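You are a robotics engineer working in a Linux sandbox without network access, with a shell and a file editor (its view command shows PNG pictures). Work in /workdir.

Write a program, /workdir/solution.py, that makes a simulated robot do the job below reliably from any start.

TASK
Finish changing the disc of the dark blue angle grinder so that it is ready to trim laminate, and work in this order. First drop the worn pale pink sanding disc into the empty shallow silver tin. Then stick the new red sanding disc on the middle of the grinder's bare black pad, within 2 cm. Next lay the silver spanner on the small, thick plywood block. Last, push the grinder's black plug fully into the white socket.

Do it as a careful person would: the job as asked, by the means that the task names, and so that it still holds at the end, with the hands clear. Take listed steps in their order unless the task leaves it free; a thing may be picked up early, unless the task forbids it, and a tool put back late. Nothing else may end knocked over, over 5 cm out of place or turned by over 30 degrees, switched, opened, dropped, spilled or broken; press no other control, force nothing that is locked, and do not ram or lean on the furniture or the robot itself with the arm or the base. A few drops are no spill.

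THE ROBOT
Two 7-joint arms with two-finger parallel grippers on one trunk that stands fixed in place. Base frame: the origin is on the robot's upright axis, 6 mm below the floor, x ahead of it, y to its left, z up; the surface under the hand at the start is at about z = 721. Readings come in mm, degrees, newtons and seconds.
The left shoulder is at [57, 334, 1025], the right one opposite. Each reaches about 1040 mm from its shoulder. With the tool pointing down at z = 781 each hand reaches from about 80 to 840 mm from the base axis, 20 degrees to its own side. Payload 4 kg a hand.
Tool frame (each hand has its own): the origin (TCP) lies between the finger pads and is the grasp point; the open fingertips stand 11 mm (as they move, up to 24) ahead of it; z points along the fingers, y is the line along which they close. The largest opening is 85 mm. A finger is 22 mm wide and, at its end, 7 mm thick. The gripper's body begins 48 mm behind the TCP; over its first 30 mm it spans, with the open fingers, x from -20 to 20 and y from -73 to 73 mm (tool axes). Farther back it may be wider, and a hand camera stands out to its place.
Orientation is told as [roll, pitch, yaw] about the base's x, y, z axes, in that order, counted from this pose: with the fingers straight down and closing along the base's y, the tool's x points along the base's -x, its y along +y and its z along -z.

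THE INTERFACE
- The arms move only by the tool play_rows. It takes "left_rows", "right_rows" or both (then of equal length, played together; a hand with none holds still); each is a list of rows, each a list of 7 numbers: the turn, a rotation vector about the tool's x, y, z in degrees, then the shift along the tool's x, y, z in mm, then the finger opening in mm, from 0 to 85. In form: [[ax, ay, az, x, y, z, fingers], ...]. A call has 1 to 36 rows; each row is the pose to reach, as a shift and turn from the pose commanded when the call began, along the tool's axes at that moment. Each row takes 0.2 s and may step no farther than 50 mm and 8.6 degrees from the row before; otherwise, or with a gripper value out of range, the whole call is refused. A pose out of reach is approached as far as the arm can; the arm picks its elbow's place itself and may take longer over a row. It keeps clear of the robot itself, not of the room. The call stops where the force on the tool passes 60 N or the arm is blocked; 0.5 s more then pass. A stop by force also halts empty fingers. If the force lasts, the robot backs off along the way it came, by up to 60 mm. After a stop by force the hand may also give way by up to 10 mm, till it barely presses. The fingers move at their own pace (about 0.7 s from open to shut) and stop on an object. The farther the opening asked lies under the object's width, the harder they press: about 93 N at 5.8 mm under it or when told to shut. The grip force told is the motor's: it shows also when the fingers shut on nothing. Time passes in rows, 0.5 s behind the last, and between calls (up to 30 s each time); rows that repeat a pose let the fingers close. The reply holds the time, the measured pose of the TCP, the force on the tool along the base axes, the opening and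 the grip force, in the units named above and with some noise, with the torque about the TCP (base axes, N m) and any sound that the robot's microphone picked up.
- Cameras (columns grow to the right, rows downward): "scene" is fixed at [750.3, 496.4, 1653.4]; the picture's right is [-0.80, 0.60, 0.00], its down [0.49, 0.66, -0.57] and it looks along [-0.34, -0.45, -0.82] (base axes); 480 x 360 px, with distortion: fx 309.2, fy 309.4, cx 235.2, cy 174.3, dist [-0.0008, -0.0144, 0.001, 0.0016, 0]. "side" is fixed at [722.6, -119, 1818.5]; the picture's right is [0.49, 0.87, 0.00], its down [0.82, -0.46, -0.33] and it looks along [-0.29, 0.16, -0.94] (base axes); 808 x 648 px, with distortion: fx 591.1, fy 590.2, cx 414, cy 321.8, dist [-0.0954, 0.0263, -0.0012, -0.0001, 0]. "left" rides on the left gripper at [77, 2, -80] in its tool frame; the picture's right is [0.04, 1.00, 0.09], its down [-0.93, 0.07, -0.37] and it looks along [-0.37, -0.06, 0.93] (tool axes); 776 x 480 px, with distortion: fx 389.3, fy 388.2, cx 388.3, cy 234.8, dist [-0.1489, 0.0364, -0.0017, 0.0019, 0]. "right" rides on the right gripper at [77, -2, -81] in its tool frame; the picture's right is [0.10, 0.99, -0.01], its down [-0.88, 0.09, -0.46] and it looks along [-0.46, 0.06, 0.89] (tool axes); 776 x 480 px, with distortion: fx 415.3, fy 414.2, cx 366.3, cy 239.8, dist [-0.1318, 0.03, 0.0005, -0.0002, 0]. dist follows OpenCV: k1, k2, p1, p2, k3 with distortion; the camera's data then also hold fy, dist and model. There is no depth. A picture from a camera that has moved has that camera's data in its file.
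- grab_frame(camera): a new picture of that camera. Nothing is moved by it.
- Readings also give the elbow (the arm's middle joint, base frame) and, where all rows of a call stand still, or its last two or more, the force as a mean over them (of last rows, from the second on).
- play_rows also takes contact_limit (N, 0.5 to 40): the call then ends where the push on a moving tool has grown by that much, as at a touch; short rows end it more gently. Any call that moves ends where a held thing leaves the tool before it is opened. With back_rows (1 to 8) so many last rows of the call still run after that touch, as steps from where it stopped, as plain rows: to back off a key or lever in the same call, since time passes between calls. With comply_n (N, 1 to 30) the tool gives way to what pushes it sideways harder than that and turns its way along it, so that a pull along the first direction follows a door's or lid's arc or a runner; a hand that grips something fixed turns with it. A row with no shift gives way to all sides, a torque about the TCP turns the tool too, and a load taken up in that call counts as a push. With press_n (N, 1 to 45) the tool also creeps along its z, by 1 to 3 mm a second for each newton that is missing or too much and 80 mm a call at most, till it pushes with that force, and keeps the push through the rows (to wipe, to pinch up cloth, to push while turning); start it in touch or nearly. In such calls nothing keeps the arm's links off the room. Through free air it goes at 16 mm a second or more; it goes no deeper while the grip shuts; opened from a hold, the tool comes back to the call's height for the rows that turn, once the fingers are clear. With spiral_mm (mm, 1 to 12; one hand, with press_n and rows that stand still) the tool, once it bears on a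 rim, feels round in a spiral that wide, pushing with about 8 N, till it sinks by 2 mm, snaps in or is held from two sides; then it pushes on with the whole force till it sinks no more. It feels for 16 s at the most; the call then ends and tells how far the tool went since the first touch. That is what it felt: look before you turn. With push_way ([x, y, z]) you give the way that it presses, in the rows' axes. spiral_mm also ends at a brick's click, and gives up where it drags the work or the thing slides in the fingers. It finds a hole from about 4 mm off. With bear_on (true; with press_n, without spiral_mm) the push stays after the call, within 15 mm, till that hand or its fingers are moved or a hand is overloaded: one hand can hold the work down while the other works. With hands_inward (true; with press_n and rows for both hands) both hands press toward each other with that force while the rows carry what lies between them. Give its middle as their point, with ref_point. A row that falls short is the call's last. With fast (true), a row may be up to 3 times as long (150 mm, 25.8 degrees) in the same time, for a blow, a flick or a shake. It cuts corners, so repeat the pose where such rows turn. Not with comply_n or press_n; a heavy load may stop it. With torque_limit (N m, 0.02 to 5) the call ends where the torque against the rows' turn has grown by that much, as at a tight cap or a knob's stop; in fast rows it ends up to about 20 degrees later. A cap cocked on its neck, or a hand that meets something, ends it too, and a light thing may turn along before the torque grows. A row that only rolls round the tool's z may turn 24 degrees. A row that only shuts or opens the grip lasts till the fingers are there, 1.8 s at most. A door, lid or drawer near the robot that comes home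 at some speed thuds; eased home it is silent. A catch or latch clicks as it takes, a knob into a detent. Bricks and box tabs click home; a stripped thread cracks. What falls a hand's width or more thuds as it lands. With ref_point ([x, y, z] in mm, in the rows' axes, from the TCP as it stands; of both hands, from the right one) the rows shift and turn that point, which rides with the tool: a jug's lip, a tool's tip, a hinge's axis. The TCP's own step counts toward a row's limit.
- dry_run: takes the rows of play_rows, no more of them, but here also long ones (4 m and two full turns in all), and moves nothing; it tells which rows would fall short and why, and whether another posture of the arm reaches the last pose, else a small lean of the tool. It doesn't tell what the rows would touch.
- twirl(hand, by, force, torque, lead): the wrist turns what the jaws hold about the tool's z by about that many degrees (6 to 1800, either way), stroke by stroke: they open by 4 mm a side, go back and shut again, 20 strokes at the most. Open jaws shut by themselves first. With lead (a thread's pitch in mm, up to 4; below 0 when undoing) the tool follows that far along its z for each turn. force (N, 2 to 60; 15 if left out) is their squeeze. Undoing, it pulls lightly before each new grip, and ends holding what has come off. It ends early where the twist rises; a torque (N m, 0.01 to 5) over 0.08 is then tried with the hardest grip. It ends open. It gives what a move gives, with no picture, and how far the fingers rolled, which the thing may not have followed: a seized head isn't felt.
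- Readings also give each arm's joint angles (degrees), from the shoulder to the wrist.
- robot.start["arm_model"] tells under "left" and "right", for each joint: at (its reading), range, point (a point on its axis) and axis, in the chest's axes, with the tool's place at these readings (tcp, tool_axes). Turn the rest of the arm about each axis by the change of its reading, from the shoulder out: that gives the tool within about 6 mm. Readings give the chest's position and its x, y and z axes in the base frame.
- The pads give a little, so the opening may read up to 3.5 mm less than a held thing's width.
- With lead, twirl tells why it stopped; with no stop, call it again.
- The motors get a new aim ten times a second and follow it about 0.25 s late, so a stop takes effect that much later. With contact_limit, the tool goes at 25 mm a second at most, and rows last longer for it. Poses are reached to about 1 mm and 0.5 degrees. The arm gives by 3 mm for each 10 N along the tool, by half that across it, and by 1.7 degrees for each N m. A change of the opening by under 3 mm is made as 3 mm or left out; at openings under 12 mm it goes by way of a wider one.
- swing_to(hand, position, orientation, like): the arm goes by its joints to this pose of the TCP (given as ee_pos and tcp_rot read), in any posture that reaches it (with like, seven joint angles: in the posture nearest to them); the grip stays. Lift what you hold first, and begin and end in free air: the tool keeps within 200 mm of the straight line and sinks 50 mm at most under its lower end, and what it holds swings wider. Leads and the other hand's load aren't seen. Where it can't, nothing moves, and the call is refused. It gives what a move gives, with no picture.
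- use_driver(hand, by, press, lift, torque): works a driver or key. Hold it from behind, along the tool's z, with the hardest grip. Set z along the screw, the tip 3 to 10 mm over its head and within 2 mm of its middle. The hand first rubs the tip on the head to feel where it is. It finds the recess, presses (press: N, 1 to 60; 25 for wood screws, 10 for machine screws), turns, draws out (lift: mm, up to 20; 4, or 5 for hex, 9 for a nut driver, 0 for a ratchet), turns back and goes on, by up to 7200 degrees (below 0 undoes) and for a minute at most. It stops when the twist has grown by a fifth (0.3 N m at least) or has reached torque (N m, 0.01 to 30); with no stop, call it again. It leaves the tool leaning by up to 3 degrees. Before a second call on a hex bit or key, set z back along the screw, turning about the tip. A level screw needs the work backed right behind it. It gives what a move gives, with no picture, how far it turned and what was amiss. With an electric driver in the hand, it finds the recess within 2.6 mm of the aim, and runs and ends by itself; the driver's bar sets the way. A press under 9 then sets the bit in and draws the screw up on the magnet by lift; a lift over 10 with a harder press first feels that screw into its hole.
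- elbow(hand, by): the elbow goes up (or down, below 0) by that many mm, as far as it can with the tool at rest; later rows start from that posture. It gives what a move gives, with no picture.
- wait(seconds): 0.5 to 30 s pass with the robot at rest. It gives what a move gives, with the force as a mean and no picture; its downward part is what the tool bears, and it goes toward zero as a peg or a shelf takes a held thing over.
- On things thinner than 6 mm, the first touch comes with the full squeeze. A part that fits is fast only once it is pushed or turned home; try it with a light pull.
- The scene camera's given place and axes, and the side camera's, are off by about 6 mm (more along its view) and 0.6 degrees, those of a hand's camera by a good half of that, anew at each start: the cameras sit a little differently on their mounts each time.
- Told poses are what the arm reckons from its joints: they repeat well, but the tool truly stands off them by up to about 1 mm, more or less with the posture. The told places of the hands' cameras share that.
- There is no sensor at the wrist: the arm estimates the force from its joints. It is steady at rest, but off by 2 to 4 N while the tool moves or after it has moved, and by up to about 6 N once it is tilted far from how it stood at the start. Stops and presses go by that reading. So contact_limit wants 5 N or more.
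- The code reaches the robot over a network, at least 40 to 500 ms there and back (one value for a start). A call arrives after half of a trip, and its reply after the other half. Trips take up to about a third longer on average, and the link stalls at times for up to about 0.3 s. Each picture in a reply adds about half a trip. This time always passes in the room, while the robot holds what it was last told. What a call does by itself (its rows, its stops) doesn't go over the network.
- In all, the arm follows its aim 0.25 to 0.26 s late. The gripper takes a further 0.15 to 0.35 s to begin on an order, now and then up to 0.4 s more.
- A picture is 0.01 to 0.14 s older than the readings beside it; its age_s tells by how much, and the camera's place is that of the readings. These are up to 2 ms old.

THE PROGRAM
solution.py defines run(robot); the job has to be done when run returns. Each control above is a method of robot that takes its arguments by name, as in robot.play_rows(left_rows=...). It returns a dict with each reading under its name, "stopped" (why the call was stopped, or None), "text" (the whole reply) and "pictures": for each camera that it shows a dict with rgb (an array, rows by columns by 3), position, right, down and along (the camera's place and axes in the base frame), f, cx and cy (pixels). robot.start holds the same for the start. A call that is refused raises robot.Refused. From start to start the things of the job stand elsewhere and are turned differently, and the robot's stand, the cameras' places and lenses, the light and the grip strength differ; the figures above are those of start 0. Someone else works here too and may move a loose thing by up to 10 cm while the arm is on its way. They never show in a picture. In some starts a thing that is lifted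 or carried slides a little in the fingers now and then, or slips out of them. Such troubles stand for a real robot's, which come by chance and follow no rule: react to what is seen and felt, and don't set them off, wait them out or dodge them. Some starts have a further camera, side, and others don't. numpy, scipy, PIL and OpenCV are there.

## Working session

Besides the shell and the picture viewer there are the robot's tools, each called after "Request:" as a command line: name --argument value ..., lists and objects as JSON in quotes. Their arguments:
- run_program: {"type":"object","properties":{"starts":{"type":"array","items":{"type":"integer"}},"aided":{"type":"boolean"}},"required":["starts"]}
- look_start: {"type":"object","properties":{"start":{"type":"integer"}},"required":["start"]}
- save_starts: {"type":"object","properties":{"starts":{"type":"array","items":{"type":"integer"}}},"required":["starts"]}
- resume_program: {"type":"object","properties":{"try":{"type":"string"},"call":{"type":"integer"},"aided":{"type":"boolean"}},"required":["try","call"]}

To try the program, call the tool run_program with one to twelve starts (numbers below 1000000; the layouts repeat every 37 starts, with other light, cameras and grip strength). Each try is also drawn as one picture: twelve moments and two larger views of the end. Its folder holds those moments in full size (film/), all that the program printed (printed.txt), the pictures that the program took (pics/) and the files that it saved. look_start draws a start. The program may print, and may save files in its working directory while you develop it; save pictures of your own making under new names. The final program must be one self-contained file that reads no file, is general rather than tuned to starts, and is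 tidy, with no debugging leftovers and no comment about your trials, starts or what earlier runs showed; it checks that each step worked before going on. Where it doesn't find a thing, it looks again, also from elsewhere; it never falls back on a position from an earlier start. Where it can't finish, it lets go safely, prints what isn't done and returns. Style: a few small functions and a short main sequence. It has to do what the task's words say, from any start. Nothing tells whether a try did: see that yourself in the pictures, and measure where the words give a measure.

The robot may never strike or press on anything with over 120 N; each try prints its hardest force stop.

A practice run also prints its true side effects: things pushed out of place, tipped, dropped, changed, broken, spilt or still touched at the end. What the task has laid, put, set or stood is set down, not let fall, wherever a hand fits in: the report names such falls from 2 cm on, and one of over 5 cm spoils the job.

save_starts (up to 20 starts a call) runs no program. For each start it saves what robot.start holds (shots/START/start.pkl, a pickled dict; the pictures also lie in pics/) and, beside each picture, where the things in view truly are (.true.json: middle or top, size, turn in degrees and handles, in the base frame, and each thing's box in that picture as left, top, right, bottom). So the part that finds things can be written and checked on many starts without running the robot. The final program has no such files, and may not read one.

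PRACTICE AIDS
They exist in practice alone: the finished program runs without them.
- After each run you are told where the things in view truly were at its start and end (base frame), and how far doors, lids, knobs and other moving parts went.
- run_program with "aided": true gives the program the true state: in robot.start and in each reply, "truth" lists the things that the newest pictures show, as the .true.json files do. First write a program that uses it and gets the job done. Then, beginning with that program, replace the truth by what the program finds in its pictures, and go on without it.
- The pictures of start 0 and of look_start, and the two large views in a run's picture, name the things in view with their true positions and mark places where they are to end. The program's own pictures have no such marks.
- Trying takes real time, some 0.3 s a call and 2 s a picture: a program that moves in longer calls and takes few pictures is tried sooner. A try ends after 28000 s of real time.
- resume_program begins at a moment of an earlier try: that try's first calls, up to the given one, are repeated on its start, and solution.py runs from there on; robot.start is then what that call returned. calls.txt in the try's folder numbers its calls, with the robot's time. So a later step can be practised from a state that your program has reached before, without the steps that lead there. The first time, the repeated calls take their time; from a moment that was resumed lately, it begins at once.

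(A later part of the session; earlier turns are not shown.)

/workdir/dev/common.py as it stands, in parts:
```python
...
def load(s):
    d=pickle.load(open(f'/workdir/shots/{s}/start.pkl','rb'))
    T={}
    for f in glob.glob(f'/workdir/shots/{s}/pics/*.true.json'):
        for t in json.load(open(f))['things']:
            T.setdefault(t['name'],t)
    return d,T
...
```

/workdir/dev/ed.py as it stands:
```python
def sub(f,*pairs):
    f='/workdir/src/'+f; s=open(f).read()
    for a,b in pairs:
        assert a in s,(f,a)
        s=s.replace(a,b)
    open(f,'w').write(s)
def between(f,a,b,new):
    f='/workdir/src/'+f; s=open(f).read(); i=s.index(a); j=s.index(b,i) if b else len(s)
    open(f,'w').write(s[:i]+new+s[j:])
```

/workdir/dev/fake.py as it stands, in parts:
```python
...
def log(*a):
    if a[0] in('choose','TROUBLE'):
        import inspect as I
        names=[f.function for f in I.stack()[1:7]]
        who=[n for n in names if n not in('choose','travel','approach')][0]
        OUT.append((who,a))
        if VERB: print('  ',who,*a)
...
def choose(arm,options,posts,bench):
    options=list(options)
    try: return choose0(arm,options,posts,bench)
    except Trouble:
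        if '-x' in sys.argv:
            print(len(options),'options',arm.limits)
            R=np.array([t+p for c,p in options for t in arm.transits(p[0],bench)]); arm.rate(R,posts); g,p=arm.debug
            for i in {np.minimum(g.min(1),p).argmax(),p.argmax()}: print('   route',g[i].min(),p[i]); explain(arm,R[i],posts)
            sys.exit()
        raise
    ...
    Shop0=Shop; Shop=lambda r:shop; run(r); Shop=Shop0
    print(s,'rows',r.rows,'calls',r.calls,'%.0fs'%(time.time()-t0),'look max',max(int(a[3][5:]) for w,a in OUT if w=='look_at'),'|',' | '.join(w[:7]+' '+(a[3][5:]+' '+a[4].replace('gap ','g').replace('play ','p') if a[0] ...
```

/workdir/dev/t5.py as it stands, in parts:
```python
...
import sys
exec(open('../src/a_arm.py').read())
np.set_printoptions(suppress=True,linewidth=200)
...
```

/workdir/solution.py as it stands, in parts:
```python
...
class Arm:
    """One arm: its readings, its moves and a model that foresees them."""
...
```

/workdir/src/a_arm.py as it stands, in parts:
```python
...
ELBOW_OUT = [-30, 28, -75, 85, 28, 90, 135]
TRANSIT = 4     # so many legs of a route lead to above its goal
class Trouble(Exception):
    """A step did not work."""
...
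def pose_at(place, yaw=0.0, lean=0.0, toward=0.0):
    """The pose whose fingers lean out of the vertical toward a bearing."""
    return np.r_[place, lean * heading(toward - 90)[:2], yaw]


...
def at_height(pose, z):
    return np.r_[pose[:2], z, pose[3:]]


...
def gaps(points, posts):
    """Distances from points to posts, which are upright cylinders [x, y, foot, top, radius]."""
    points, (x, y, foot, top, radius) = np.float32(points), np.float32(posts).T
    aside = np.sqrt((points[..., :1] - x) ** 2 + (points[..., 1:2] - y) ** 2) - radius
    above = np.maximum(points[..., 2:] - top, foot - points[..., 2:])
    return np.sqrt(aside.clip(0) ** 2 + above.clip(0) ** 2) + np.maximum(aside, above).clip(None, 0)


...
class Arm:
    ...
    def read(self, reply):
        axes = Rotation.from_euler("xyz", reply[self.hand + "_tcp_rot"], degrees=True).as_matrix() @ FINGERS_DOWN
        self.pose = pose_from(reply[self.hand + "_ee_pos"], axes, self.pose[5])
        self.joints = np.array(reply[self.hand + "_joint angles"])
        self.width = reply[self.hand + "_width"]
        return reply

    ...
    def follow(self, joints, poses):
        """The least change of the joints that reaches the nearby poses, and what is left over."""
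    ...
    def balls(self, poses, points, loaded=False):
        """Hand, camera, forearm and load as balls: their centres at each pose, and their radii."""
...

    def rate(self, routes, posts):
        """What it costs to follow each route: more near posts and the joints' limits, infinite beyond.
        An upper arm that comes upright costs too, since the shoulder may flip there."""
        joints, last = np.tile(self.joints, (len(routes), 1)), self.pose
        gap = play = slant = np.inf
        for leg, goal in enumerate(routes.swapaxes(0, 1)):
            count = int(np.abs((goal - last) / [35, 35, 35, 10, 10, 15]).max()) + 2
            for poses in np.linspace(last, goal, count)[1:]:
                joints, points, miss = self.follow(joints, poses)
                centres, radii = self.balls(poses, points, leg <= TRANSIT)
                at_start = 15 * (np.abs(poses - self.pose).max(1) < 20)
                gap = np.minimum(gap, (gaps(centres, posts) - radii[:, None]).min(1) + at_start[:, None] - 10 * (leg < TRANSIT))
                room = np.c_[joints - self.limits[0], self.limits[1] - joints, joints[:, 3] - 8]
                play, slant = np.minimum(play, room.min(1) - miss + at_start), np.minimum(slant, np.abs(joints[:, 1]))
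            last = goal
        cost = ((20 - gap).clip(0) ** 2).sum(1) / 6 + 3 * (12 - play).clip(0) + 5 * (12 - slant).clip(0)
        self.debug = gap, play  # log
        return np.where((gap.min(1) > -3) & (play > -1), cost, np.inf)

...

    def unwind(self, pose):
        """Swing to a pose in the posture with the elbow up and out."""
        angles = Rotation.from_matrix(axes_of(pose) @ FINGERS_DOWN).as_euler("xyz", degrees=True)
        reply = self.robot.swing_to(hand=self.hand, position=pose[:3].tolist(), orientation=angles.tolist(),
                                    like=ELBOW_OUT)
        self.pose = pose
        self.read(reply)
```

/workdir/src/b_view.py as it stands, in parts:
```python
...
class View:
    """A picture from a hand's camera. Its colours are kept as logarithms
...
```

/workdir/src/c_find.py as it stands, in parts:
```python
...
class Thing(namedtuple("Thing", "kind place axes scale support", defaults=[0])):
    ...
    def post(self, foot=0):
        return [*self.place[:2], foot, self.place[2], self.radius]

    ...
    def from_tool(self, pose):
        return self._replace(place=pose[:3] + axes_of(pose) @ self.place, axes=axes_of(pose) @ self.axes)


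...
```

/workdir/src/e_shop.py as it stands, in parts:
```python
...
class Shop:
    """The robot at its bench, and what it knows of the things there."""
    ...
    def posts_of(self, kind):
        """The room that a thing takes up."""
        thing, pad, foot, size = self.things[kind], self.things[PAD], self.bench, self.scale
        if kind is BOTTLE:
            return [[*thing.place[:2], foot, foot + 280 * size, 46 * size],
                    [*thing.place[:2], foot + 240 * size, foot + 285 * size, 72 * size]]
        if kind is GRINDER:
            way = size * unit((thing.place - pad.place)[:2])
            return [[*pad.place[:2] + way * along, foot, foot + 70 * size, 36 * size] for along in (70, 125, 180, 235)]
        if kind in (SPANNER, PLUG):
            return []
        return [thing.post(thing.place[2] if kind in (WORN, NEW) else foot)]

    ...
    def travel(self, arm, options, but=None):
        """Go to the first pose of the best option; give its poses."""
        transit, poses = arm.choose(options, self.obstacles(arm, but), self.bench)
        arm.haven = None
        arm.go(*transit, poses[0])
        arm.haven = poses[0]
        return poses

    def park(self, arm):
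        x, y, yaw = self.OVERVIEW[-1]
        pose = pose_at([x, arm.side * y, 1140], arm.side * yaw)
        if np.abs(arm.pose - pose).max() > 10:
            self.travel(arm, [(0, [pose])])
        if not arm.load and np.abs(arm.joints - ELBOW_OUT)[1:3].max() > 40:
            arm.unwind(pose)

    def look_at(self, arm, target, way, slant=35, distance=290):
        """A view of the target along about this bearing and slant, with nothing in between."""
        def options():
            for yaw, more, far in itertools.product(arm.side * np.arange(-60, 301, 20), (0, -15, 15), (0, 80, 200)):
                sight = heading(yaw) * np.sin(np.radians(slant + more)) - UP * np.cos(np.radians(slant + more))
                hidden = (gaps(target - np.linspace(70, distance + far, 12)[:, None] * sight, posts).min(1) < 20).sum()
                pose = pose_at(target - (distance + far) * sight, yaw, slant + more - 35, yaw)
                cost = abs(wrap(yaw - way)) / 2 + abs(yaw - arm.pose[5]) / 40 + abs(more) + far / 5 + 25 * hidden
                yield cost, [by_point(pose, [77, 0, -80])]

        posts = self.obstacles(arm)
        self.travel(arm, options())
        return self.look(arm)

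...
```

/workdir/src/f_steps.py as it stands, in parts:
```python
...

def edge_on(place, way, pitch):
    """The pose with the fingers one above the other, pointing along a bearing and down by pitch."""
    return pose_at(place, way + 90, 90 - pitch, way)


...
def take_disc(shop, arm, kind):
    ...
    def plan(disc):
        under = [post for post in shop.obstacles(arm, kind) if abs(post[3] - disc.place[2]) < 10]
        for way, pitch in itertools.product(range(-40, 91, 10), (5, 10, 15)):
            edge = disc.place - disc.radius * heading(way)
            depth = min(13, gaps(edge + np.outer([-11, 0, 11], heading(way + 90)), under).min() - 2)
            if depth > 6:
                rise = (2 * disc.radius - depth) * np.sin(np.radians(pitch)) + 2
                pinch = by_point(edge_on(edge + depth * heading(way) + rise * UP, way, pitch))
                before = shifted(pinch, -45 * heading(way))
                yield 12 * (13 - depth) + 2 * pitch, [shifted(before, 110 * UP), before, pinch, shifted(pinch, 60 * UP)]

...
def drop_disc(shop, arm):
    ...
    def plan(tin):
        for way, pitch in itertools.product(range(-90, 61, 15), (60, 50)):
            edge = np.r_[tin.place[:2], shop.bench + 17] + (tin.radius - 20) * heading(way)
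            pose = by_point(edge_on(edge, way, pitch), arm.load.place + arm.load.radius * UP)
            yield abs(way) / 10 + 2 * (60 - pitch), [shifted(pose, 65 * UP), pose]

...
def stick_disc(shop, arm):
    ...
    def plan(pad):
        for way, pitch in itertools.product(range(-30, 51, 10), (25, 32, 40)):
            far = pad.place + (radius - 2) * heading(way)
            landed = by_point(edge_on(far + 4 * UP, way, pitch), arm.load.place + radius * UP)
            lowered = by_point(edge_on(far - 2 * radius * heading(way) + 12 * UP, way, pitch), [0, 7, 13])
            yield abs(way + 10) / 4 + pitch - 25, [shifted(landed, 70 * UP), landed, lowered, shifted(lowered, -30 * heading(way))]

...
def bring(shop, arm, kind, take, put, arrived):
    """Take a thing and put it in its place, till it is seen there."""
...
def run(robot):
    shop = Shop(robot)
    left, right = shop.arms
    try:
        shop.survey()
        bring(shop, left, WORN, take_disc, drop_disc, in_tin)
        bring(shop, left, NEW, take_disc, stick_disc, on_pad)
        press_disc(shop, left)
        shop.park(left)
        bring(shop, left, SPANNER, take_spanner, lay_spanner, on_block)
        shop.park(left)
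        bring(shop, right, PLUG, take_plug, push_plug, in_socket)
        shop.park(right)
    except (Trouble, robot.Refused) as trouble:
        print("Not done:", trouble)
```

View /tmp/a.png

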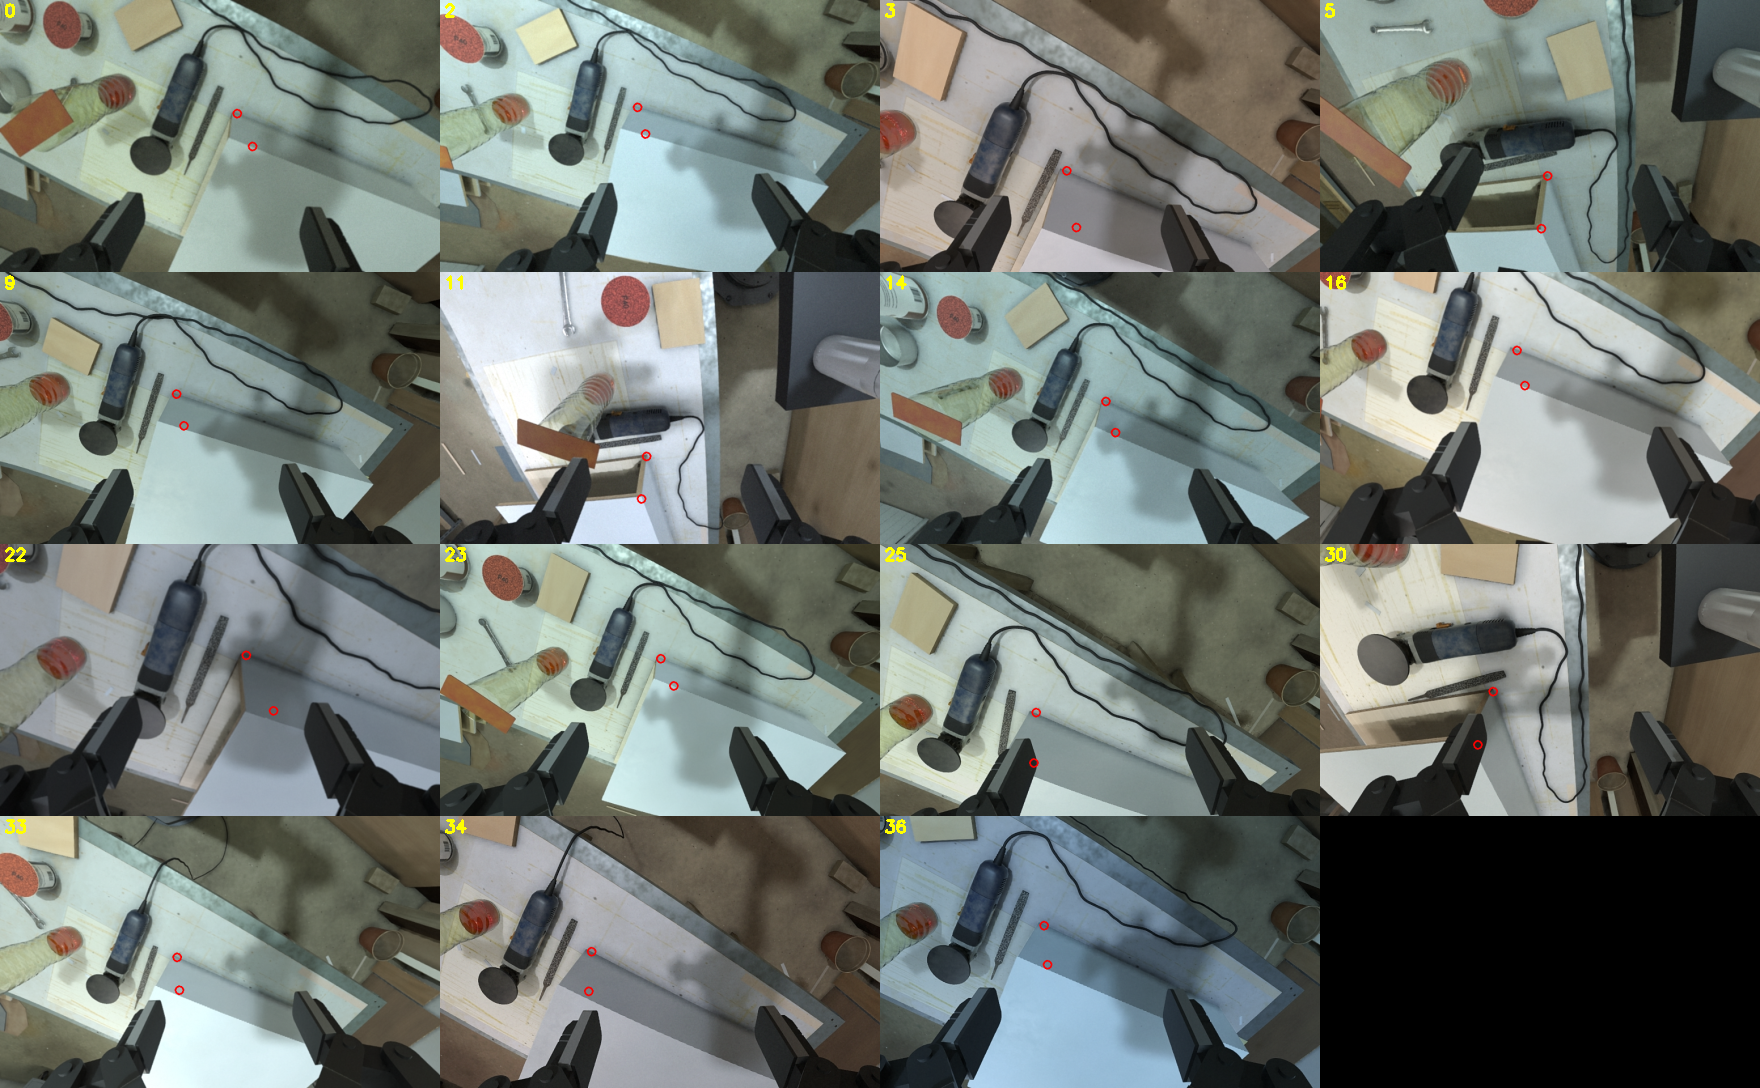

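```bash
cd /workdir/dev && python3 - <<'E'
from ed import *
between('a_arm.py',"    def rate(","    def unwind(",'''    def rate(self, routes, posts, skip=0):
        """What it costs to follow each route, but for its first legs: more near posts and the joints' limits,
        infinite beyond them. An upper arm that comes upright costs too, since the shoulder may flip there."""
        joints, last = np.tile(self.joints, (len(routes), 1)), self.pose
        gap = play = slant = np.inf
        for leg, goal in enumerate(routes.swapaxes(0, 1)):
            count = int(np.abs((goal - last) / [35, 35, 35, 10, 10, 15]).max()) + 2
            for poses in np.linspace(last, goal, count):
                joints, points, miss = self.follow(joints, poses)
                if leg < skip:
                    continue
                centres, radii = self.balls(poses, points, leg <= TRANSIT)
                at_start = (20 - np.abs(poses - self.pose).max(1) / 3).clip(0) * (leg < TRANSIT)
                gap = np.minimum(gap, (gaps(centres, posts) - radii[:, None]).min(1) + at_start[:, None] - 10 * (leg < TRANSIT))
                room = np.c_[joints - self.limits[0], self.limits[1] - joints, joints[:, 3] - 8]
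                play, slant = np.minimum(play, room.min(1) - miss + at_start), np.minimum(slant, np.abs(joints[:, 1]))
            last = goal
        cost = ((20 - gap).clip(0) ** 2).sum(1) / 6 + 3 * (12 - play).clip(0) + 5 * (10 - slant).clip(0)
        self.debug = gap, play  # log
        return np.where((gap.min(1) > -3) & (play > 0.5), cost, np.inf)

    def transits(self, goal, bench):
        """Ways to get above a goal: straight, or along a lane across the bench, turning before, on or after it."""
        for z in (bench + 100, bench + 180, bench + 270, 1130):
            start, end = (at_height(pose, max(pose[2], z)) for pose in (self.pose, goal))
            yield [start, start, end, end]
            for x, lean, yaws in itertools.product((580, 500, 440, 380), (1, 0), ([0, 0], [0, 1], [1, 1])):
                lane = np.array([start, end]) * [1, 1, 1, lean, lean, 1]
                lane[:, 0], lane[:, 5] = x, lane[yaws, 5]
                yield [start, *lane, end]

    def choose(self, options, posts, bench):
        """Of options (cost, poses) the cheapest that can be done: the way to it, and its poses."""
        costs, goals = map(np.array, zip(*options))
        straight = np.array([[*next(self.transits(poses[0], bench)), *poses] for poses in goals])
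        hopes, best = costs + self.rate(straight, posts, TRANSIT), (np.inf,)
        for tried, index in enumerate(hopes.argsort()[:15]):
            if hopes[index] + 20 * tried >= best[0]:
                break
            routes = np.array([[*transit, *goals[index]] for transit in self.transits(goals[index, 0], bench)])
            lengths = np.linalg.norm(np.diff(np.insert(routes, 0, self.pose, axis=1), axis=1), axis=2).sum(1)
            totals = costs[index] + self.rate(routes, posts) + (lengths - lengths.min()) / 40
            if totals.min() < best[0]:
                best = totals.min(), routes[totals.argmin()]
                note = "gap %.0f (%d) play %.0f" % (self.debug[0][totals.argmin()].min(), self.debug[0][totals.argmin()].argmin(), self.debug[1][totals.argmin()])  # log
        if best[0] == np.inf:
            raise Trouble(f"the {self.hand} arm has no free way there")
        log("choose", self.hand, best[1][TRANSIT].round(), "cost %.0f" % best[0], note)
        return np.split(best[1], [TRANSIT])

''')
between('e_shop.py',"    def park(","    def look_at(",'''    def park(self, arm):
        pose = pose_at([420, arm.side * 480, 1140], arm.side * 70)
        if np.abs(arm.pose - pose).max() > 50:
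            self.travel(arm, [(0, [pose])])
            if not arm.load and np.abs(arm.joints - ELBOW_OUT)[1:3].max() > 40:
                arm.unwind(pose)

''')
sub('e_shop.py',('''        if kind in (SPANNER, PLUG):
''','''        if kind is PAD:
            carcass = [*pad.place[:2] + np.multiply(size, [-10, 290]), foot, foot + 160 * size, 195 * size]
            return [pad.post(foot), carcass]
        if kind in (SPANNER, PLUG):
'''))
sub('f_steps.py',("def edge_on(place","def edge_on(arm, place"),("way + 90, 90 - pitch","way + 90 * arm.side, 90 - pitch"),("(edge_on(","(edge_on(arm, "),
("range(-40, 91, 10), (5, 10, 15)","range(-80, 91, 10), (5, 10, 15)"),("range(-90, 61, 15), (60, 50)","range(-75, 76, 15), (60, 50)"),("range(-30, 51, 10), (25, 32, 40)","range(-70, 51, 10), (25, 32, 40)"),
("        bring(shop, left, WORN, take_disc, drop_disc, in_tin)\n","        bring(shop, right, WORN, take_disc, drop_disc, in_tin)\n        shop.park(right)\n"))
s=open('fake.py').read()
s=s.replace("R=np.array([t+p for c,p in options for t in arm.transits(p[0],bench)])","R=np.array([t+p for c,p in options for t in list(arm.transits(p[0],bench))[::max(1,len(options)//8)]])")
s=s.replace("' | '.join(w[:7]+' '+","'|'.join(w[:7]+' '+").replace("w not in('look_at','park')","w not in('look_at','park','swing') and (a[0]!='choose' or int(a[3][5:])>65)")
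open('fake.py','w').write(s)
E
cat > ff.sh <<'E'
export OMP_NUM_THREADS=1 OPENBLAS_NUM_THREADS=1
(python3 fake.py $(seq 0 17) > /tmp/f1 2>&1 &  python3 fake.py $(seq 18 36) > /tmp/f2 2>&1; wait); cat /tmp/f1 /tmp/f2 | cut -c1-200
E
sh ff.sh
```

```text
0 rows 897 calls 87 14s look max 54 | take_di 118 g3 (2) p5|take_di 68 g7 (6) p25|stick_d 107 g7 (7) p11
1 rows 860 calls 86 16s look max 54 | take_di 72 g7 (6) p34
2 rows 889 calls 86 17s look max 34 | take_di 79 g8 (5) p6|take_di 85 g7 (6) p23|take_sp 80 g10 (13) p43
3 rows 751 calls 76 8s look max 80 | take_di 82 g10 (6) p18|bring !spanner
4 rows 950 calls 89 17s look max 50 | take_di 71 g8 (5) p7|take_di 105 g7 (6) p31|bring !new disc|stick_d 135 g4 (12) p15|take_pl 74 g2 (15) p17|push_pl 76 g29 (15) p17
5 rows 940 calls 87 11s look max 74 | take_di 73 g9 (6) p27|stick_d 70 g5 (7) p13|take_sp 103 g1 (11) p18|take_pl 78 g18 (5) p28|push_pl 160 g28 (5) p31
6 rows 942 calls 87 14s look max 64 | take_di 68 g7 (6) p28|stick_d 84 g5 (7) p22|push_pl 81 g30 (15) p19
7 rows 923 calls 87 17s look max 54 | take_di 90 g8 (5) p7
8 rows 902 calls 88 14s look max 87 | take_di 67 g7 (6) p24|stick_d 204 g1 (12) p24|press_d 71 g11 (10) p9
Not done: the left arm has no free way there
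9 rows 393 calls 42 12s look max 44 | take_di 70 g8 (5) p9|take_di 73 g7 (6) p25|stick_d 99 g7 (7) p4
Not done: the left arm has no free way there
10 rows 292 calls 40 7s look max 51 | take_di 110 g4 (2) p21|take_di 69 g7 (6) p22|bring !new disc|bring !new disc|bring !new disc|bring !new disc|bring !new disc|bring !new disc
Not done: the left arm has no free way there
11 rows 293 calls 40 5s look max 57 | take_di 81 g10 (5) p1|take_di 73 g7 (6) p26|bring !new disc|bring !new disc|bring !new disc|bring !new disc|bring !new disc|bring !new disc
12 rows 887 calls 86 13s look max 58 | take_di 97 g7 (6) p23|stick_d 107 g5 (7) p4|lay_spa 109 g-1 (14) p20
Not done: the left arm has no free way there
13 rows 537 calls 65 25s look max 86 | bring !spanner|bring !spanner|bring !spanner|bring !spanner|bring !spanner|bring !spanner
Not done: the left arm has no free way there
14 rows 298 calls 40 4s look max 16 | take_di 76 g8 (2) p12|bring !new disc|bring !new disc|bring !new disc|bring !new disc|bring !new disc|bring !new disc
15 rows 916 calls 86 13s look max 47 | take_di 116 g7 (5) p12|take_di 102 g7 (6) p27|stick_d 79 g5 (7) p7
16 rows 891 calls 87 18s look max 40 | take_di 69 g8 (5) p9
17 rows 942 calls 87 17s look max 64 | take_di 73 g7 (6) p33|stick_d 108 g1 (13) p16|push_pl 91 g31 (16) p34
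18 rows 904 calls 88 13s look max 76 | take_di 67 g7 (6) p12|stick_d 80 g4 (11) p14|press_d 98 g4 (13) p17
19 rows 912 calls 87 12s look max 102 | 
20 rows 903 calls 86 10s look max 39 | take_di 116 g7 (6) p33|stick_d 81 g7 (7) p11
Not done: the left arm has no free way there
21 rows 295 calls 40 7s look max 60 | take_di 77 g9 (5) p5|take_di 73 g7 (6) p29|bring !new disc|bring !new disc|bring !new disc|bring !new disc|bring !new disc|bring !new disc
22 rows 890 calls 86 16s look max 76 | 
Not done: the left arm has no free way there
23 rows 311 calls 40 9s look max 22 | take_di 127 g4 (5) p4|bring !new disc|bring !new disc|bring !new disc|bring !new disc|bring !new disc|bring !new disc
24 rows 898 calls 86 13s look max 70 | take_di 71 g9 (5) p21|stick_d 92 g5 (7) p16|push_pl 95 g32 (16) p20
25 rows 854 calls 86 20s look max 95 | take_di 73 g9 (6) p22|stick_d 102 g7 (11) p5|press_d 104 g7 (13) p20
26 rows 917 calls 87 21s look max 73 | 
Not done: the left arm has no free way there
27 rows 306 calls 40 11s look max 27 | take_di 131 g9 (5) p22|take_di 71 g7 (6) p15|bring !new disc|bring !new disc|bring !new disc|bring !new disc|bring !new disc|bring !new disc
28 rows 954 calls 87 17s look max 61 | take_di 77 g9 (5) p13|take_di 73 g9 (6) p14
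29 rows 877 calls 87 25s look max 67 | take_di 85 g9 (6) p20|stick_d 70 g7 (7) p11|lay_spa 213 g-2 (12) p13|push_pl 80 g32 (15) p32
30 rows 755 calls 76 11s look max 97 | bring !spanner
31 rows 911 calls 86 10s look max 40 | take_di 76 g9 (5) p17|take_di 73 g7 (6) p31
Not done: the left arm has no free way there
32 rows 317 calls 40 3s look max 19 | take_di 129 g4 (5) p5|take_di 79 g9 (6) p30|bring !new disc|bring !new disc|bring !new disc|bring !new disc|bring !new disc|bring !new disc
33 rows 937 calls 87 12s look max 26 | take_di 90 g9 (6) p20|take_pl 125 g10 (2) p12
Not done: the left arm has no free way there
34 rows 292 calls 40 4s look max 48 | take_di 83 g4 (5) p8|take_di 79 g7 (6) p27|bring !new disc|bring !new disc|bring !new disc|bring !new disc|bring !new disc|bring !new disc
35 rows 878 calls 86 13s look max 52 | take_di 82 g7 (5) p6|take_di 79 g9 (6) p21|lay_spa 97 g4 (12) p14
36 rows 879 calls 86 14s look max 54 | take_di 81 g6 (5) p18|take_di 75 g7 (6) p28|stick_d 142 g-1 (12) p9|press_d 78 g10 (10) p9
```

```bash
cd /workdir/dev && python3 - <<'E'
from ed import *
between('a_arm.py',"    def transits(","        for tried, index",'''    def transits(self, goal, heights, lanes=(580, 500, 440, 380), turns=([0, 0], [0, 1], [1, 1])):
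        """Ways to get above a goal: straight, or along a lane across the bench, turning before, on or after it."""
        for z in heights:
            start, end = (at_height(pose, max(pose[2], z)) for pose in (self.pose, goal))
            yield [start, start, end, end]
            for x, lean, yaws in itertools.product(lanes, (1, 0), turns):
                lane = np.array([start, end]) * [1, 1, 1, lean, lean, 1]
                lane[:, 0], lane[:, 5] = x, lane[yaws, 5]
                yield [start, *lane, end]

    def choose(self, options, posts, bench):
        """Of options (cost, poses) the cheapest that can be done: the way to it, and its poses."""
        costs, goals = map(np.array, zip(*options))
        heights = bench + 100, bench + 180, bench + 270, 1130
        drafts = np.array([[*transit, *poses] for poses in goals for transit in self.transits(poses[0], [0], [540], [[0, 1]])])
        hopes, best = costs + self.rate(drafts, posts, TRANSIT).reshape(len(goals), -1).min(1), (np.inf,)
''')
sub('a_arm.py',("self.transits(goals[index, 0], bench)","self.transits(goals[index, 0], heights)"))
sub('f_steps.py',("        bring(shop, right, WORN,","        far = np.linalg.norm((shop.things[TIN].place - left.pivots[1])[:2]) > 820\n        bring(shop, right if far else left, WORN,"))
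s=open('fake.py').read()
s=s.replace("arm.transits(p[0],bench)","arm.transits(p[0],(bench+100,bench+180,bench+270,1130))")
open('fake.py','w').write(s)
E
sh ff.sh
```

```text
0 rows 902 calls 85 20s look max 63 | take_di 66 g7 (6) p23
1 rows 884 calls 86 21s look max 54 | take_di 72 g7 (6) p34
2 rows 913 calls 87 23s look max 34 | take_di 79 g6 (5) p6|take_di 85 g7 (6) p23|take_sp 80 g10 (13) p43
3 rows 740 calls 76 17s look max 72 | take_di 82 g10 (6) p18|bring !spanner
4 rows 924 calls 87 19s look max 61 | take_di 71 g8 (5) p7|take_di 105 g7 (6) p31|stick_d 85 g7 (11) p18|take_pl 74 g2 (15) p17|push_pl 76 g29 (15) p17
Not done: the left arm has no free way there
5 rows 530 calls 64 42s look max 66 | take_di 73 g9 (6) p29|stick_d 108 g6 (7) p7|take_sp 118 g-1 (13) p6|bring !spanner|bring !spanner|bring !spanner|bring !spanner|bring !spanner|bring !spanner
6 rows 963 calls 87 27s look max 59 | take_di 68 g7 (6) p28|push_pl 81 g30 (15) p19
7 rows 946 calls 89 19s look max 54 | take_di 89 g6 (5) p7
8 rows 912 calls 88 21s look max 85 | take_di 67 g7 (6) p27|stick_d 120 g2 (11) p15|press_d 68 g11 (10) p10
9 rows 951 calls 87 18s look max 43 | take_di 70 g4 (5) p9|take_di 73 g7 (6) p25|lay_spa 82 g6 (13) p26|take_pl 88 g13 (5) p13
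10 rows 887 calls 85 32s look max 62 | take_di 70 g7 (6) p23
11 rows 910 calls 85 17s look max 87 | take_di 75 g7 (6) p26|stick_d 152 g3 (13) p7|press_d 75 g11 (10) p3
12 rows 871 calls 86 15s look max 58 | take_di 97 g7 (6) p23|lay_spa 109 g-1 (14) p25
Not done: the left arm has no free way there
13 rows 515 calls 65 37s look max 71 | bring !spanner|bring !spanner|bring !spanner|bring !spanner|bring !spanner|bring !spanner
14 rows 940 calls 86 25s look max 60 | 
15 rows 889 calls 86 14s look max 52 | take_di 69 g8 (5) p12|take_di 102 g7 (6) p27
16 rows 895 calls 85 27s look max 62 | 
17 rows 932 calls 85 16s look max 65 | take_di 83 g7 (6) p17|push_pl 91 g31 (16) p34
18 rows 894 calls 88 22s look max 76 | take_di 67 g7 (6) p12|stick_d 80 g4 (11) p14|press_d 98 g4 (13) p17
19 rows 920 calls 88 22s look max 92 | 
20 rows 913 calls 85 20s look max 60 | take_di 115 g7 (6) p32
21 rows 913 calls 86 15s look max 49 | take_di 73 g7 (6) p32|take_sp 96 g-1 (11) p11
22 rows 926 calls 85 22s look max 79 | stick_d 100 g6 (7) p7
23 rows 821 calls 75 30s look max 46 | bring !plug
24 rows 905 calls 86 26s look max 84 | take_di 71 g9 (5) p21|stick_d 118 g6 (7) p1|push_pl 95 g32 (16) p20
25 rows 903 calls 87 26s look max 84 | take_di 73 g9 (6) p22|stick_d 88 g7 (7) p29|press_d 91 g10 (10) p21
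26 rows 924 calls 88 24s look max 73 | stick_d 86 g6 (7) p2
27 rows 896 calls 85 26s look max 62 | take_di 68 g7 (6) p29
28 rows 955 calls 86 19s look max 63 | take_di 73 g9 (6) p14
29 rows 886 calls 87 18s look max 67 | take_di 85 g9 (6) p20|lay_spa 213 g-2 (12) p13|push_pl 80 g32 (15) p32
30 rows 763 calls 76 17s look max 96 | bring !spanner
31 rows 901 calls 86 15s look max 40 | take_di 77 g6 (5) p17|take_di 73 g7 (6) p31
32 rows 905 calls 86 20s look max 48 | take_di 75 g7 (6) p28
33 rows 947 calls 86 18s look max 66 | take_di 90 g9 (6) p20|take_pl 145 g10 (2) p7
34 rows 914 calls 86 15s look max 67 | take_di 83 g4 (5) p8|take_di 79 g7 (6) p27|stick_d 68 g7 (7) p25|take_pl 82 g11 (0) p20
35 rows 889 calls 87 22s look max 52 | take_di 82 g7 (5) p6|take_di 79 g9 (6) p21|lay_spa 97 g4 (12) p14
36 rows 921 calls 87 19s look max 44 | take_di 81 g6 (5) p18|take_di 75 g7 (6) p28
```

```bash
cd /workdir && df -h . | tail -1; ls runs/017_start0 runs/017_start0/pics | head -30; cat > dev/logging.txt <<'E'


import pickle, time
_LOG=open('log.txt','w'); _SHOTS=[]; _T={'t':0}; _TRUTH={}
np.set_printoptions(suppress=True,linewidth=200)
def log(*a):
    print('%5.0f c%d p%d'%(_T['t'],_T.get('n',0),len(_SHOTS)),*a,file=_LOG,flush=True)
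    if a[0]=='TROUBLE': print(' '.join(map(str,a[1:]))[:110])
_look=Shop.look
def _look2(self,arm):
    r=self.robot.grab_frame(camera=arm.hand); p=r['pictures'][arm.hand]; _T['n']=_T.get('n',0)+1
    for t in r.get('truth') or []:
        o=_TRUTH.get(t['name']); _TRUTH[t['name']]=t
        if o and 'centre' in t and 'cord' not in t['name'] and np.abs(np.subtract(t['centre'],o['centre'])).max()>2:
            log('   truth',t['name'],o['centre'],'->',t['centre'],'yaw',t.get('yaw'),'tilt',t.get('tilt'))
    for a in self.arms:
        if a.load: log('   load',a.load.from_tool(a.pose).place.round(1),'w',a.width)
    _SHOTS.append(dict({k:v for k,v in p.items() if k!='rgb'},hand=arm.hand,pose=arm.pose.copy(),width=arm.width,err=arm.camera_error,truth=dict(_TRUTH),
        arms={a.hand:(a.pose.copy(),a.width,a.load and tuple(a.load[1:])) for a in self.arms},bench=self.bench,things={k.name:tuple(t[1:]) for k,t in self.things.items()}))
    pickle.dump(_SHOTS,open('meta.pkl','wb'))
    return View(arm,p)
Shop.look=_look2
_read=Arm.read
def _read2(self,reply):
    _read(self,reply); _T['t']=reply['time_s']; _T['n']=_T.get('n',-2)+1
    if reply.get('stopped') or reply.get('heard') or self.opening==0:
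        log('   .',self.hand,self.pose.round(1),'w',self.width,'F',reply[self.hand+'_ft_force'],reply.get('heard') or '',(reply.get('stopped') or '')[:150])
    return reply
Arm.read=_read2
E
cat > dev/build.py <<'E'
import glob,sys,re
s=''.join(open(f).read() for f in sorted(glob.glob('/workdir/src/[a-z]_*.py')))
if 'final' in sys.argv: s=''.join(l for l in s.splitlines(True) if not (l.strip().startswith('log(') or l.rstrip().endswith('# log')))
else: s+=open('/workdir/dev/logging.txt').read()+''.join(open(f).read() for f in sys.argv[1:])
compile(s,'s','exec'); open('/workdir/solution.py','w').write(s); print(len(s.splitlines()),'lines')
E
python3 dev/build.py
```

```text
/dev/vda        252G  2.2G   80G   3% /
runs/017_start0:
calls.txt
film
film.png
pics
printed.txt
solution.py

runs/017_start0/pics:
000_left.json
000_left.png
000_right.json
000_right.png
000_scene.json
000_scene.png
000_side.json
000_side.png
010_left.json
010_left.png
012_left.json
012_left.png
014_left.json
014_left.png
017_left.json
017_left.png
019_left.json
019_left.png
022_left.json
022_left.png
024_right.json
1023 lines
```

Request:
run_program --starts '[0,1]' --aided true

```text
start 0: the program crashed; ended at 137 s after 59 calls; force stops 0; side effects: none; picture: runs/018_start0/film.png
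truly, at the start (base frame, mm): used sanding disc middle [503.0, -62.0, 835.0], turned 97.0 degrees; shallow tin middle [728.0, -24.0, 746.0], turned -179.0 degrees; new coarse disc middle [473.0, 122.0, 788.0], turned 97.0 degrees; grinder pad face top [615.0, 422.0, 817.0], turned 97.0 degrees; spanner middle [671.0, 134.0, 725.0], turned -13.0 degrees; plywood block middle [378.0, 264.0, 729.0], turned -35.0 degrees; grinder plug middle [485.0, -458.0, 741.0], turned 147.0 degrees; socket middle [400.0, -367.0, 751.0], turned 97.0 degrees; glue spreader middle [553.0, 275.0, 986.0], turned 149.0 degrees; cut-off glue bottle middle [553.0, 275.0, 853.0], turned 124.0 degrees; small wax polish tin middle [473.0, 122.0, 754.0], turned 97.0 degrees; wood stain tin middle [522.0, -55.0, 778.0], turned 97.0 degrees; grinder cord middle [358.0, 254.0, 731.0]; claw hammer middle [566.0, -349.0, 735.0], turned 104.0 degrees; grinder switch middle [526.0, 380.0, 750.0], slid to 0.0 (shut 0.0, open 10.0); grinder pad middle [615.0, 422.0, 811.0], turned to 0.0 degrees (shut 0.0, open 360.0)
truly, at the end (base frame, mm): used sanding disc middle [592.0, 19.0, 722.0], turned 12.0 degrees; shallow tin middle [728.0, -24.0, 746.0], turned -179.0 degrees; new coarse disc middle [473.0, 122.0, 788.0], turned 97.0 degrees; grinder pad face top [615.0, 422.0, 817.0], turned 97.0 degrees; spanner middle [671.0, 134.0, 725.0], turned -13.0 degrees; plywood block middle [378.0, 264.0, 729.0], turned -35.0 degrees; grinder plug middle [485.0, -458.0, 741.0], turned 147.0 degrees; socket middle [400.0, -367.0, 751.0], turned 97.0 degrees; wood stain tin middle [522.0, -55.0, 778.0], turned 97.0 degrees; amber screw tub middle [686.0, -180.0, 759.0], turned 71.0 degrees; claw hammer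 middle [566.0, -349.0, 735.0], turned 104.0 degrees; laminate chip middle [642.0, -248.0, 722.0], turned -122.0 degrees; small wax polish tin middle [473.0, 122.0, 754.0], turned 97.0 degrees; cut-off glue bottle middle [553.0, 275.0, 853.0], turned 124.0 degrees; glue spreader middle [553.0, 275.0, 986.0], turned 149.0 degrees; white drawer front middle [749.0, -375.0, 728.0], turned 99.0 degrees
truly, parts that move: grinder switch slides from 0 (shut) to 10 (open) mm: 0 at the start, 0 to 0 on the way, 0 at the end; grinder pad turns from 0 (shut) to 360 (open) degrees: 0 at the start, 0 to 0 on the way, 0 at the end
worn disc stopped in row 8 (left hand): the held thing left the tool; the commanded pose is now the measured o
Traceback (most recent call last):
  File "solution.py", line 984, in run
    bring(shop, right if far else left, WORN, take_disc, drop_disc, in_tin)
    ~~~~~^^^^^^^^^^^^^^^^^^^^^^^^^^^^^^^^^^^^^^^^^^^^^^^^^^^^^^^^^^^^^^^^^^
  File "solution.py", line 969, in bring
    take(shop, arm, kind)
    ~~~~^^^^^^^^^^^^^^^^^
  File "solution.py", line 776, in take_disc
    _, before, pinch, lifted = shop.approach(arm, kind, plan)
                               ~~~~~~~~~~~~~^^^^^^^^^^^^^^^^^
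  File "solution.py", line 735, in approach
    poses = self.travel(arm, plan(thing), None if arm.load else kind)
  File "solution.py", line 678, in travel
    transit, poses = arm.choose(options, self.obstacles(arm, but), self.bench)
                     ~~~~~~~~~~^^^^^^^^^^^^^^^^^^^^^^^^^^^^^^^^^^^^^^^^^^^^^^^
  File "solution.py", line 221, in choose
    costs, goals = map(np.array, zip(*options))
    ^^^^^^^^^^^^
ValueError: not enough values to unpack (expected 2, got 0)

start 1: the program ran to its end; ended at 936 s after 409 calls; force stops 0; side effects: none; picture: runs/018_start1/film.png
truly, at the start (base frame, mm): used sanding disc middle [540.0, -113.0, 821.0], turned 89.0 degrees; shallow tin middle [757.0, -128.0, 734.0], turned 75.0 degrees; new coarse disc middle [536.0, 71.0, 777.0], turned 89.0 degrees; grinder pad face top [716.0, 343.0, 804.0], turned 89.0 degrees; spanner middle [680.0, 30.0, 714.0], turned 13.0 degrees; plywood block middle [442.0, 202.0, 719.0], turned 84.0 degrees; grinder plug middle [438.0, -159.0, 730.0], turned 142.0 degrees; socket middle [399.0, -395.0, 739.0], turned 89.0 degrees; glue spreader middle [706.0, 200.0, 977.0], turned 149.0 degrees; cut-off glue bottle middle [706.0, 200.0, 843.0], turned 124.0 degrees; grinder cord middle [418.0, 286.0, 712.0]; grinder switch middle [623.0, 314.0, 738.0], slid to 0.0 (shut 0.0, open 10.0); angle grinder middle [602.0, 346.0, 744.0], turned -1.0 degrees; small wax polish tin middle [536.0, 71.0, 743.0], turned 89.0 degrees; grinder pad middle [716.0, 343.0, 798.0], turned to 0.0 degrees (shut 0.0, open 360.0); wood stain tin middle [560.0, -108.0, 765.0], turned 89.0 degrees
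truly, at the end (base frame, mm): used sanding disc middle [762.0, -127.0, 714.0], turned 39.0 degrees; shallow tin middle [757.0, -128.0, 734.0], turned 75.0 degrees; new coarse disc middle [721.0, 342.0, 805.0], turned 41.0 degrees; grinder pad face top [716.0, 343.0, 804.0], turned 90.0 degrees; spanner middle [680.0, 30.0, 714.0], turned 13.0 degrees; plywood block middle [442.0, 202.0, 719.0], turned 84.0 degrees; grinder plug middle [438.0, -159.0, 730.0], turned 142.0 degrees; socket middle [399.0, -395.0, 739.0], turned 89.0 degrees; wood stain tin middle [560.0, -108.0, 765.0], turned 89.0 degrees; cut-off glue bottle middle [706.0, 200.0, 843.0], turned 124.0 degrees; glue spreader middle [706.0, 200.0, 977.0], turned 149.0 degrees; small wax polish tin middle [536.0, 71.0, 743.0], turned 89.0 degrees; laminate chip middle [763.0, 175.0, 711.0], turned -127.0 degrees; amber screw tub middle [769.0, -270.0, 747.0], turned 76.0 degrees; laminate chip middle [770.0, 272.0, 711.0], turned 68.0 degrees; laminate chip middle [651.0, -297.0, 711.0], turned 141.0 degrees
truly, parts that move: grinder switch slides from 0 (shut) to 10 (open) mm: 0 at the start, 0 to 0 on the way, 0 at the end; grinder pad turns from 0 (shut) to 360 (open) degrees: 0 at the start, -0.1 to 1.1 on the way, 1.1 at the end
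worn disc the fingers missed the worn disc
new disc the fingers missed the new disc
new disc the fingers missed the new disc
new disc the new disc is not to be seen
spanner the spanner is not to be seen
spanner the spanner is not to be seen
spanner the spanner is not to be seen
spanner the spanner is not to be seen
spanner the spanner is not to be seen
spanner the spanner is not to be seen
Not done: the spanner is not to be seen
```

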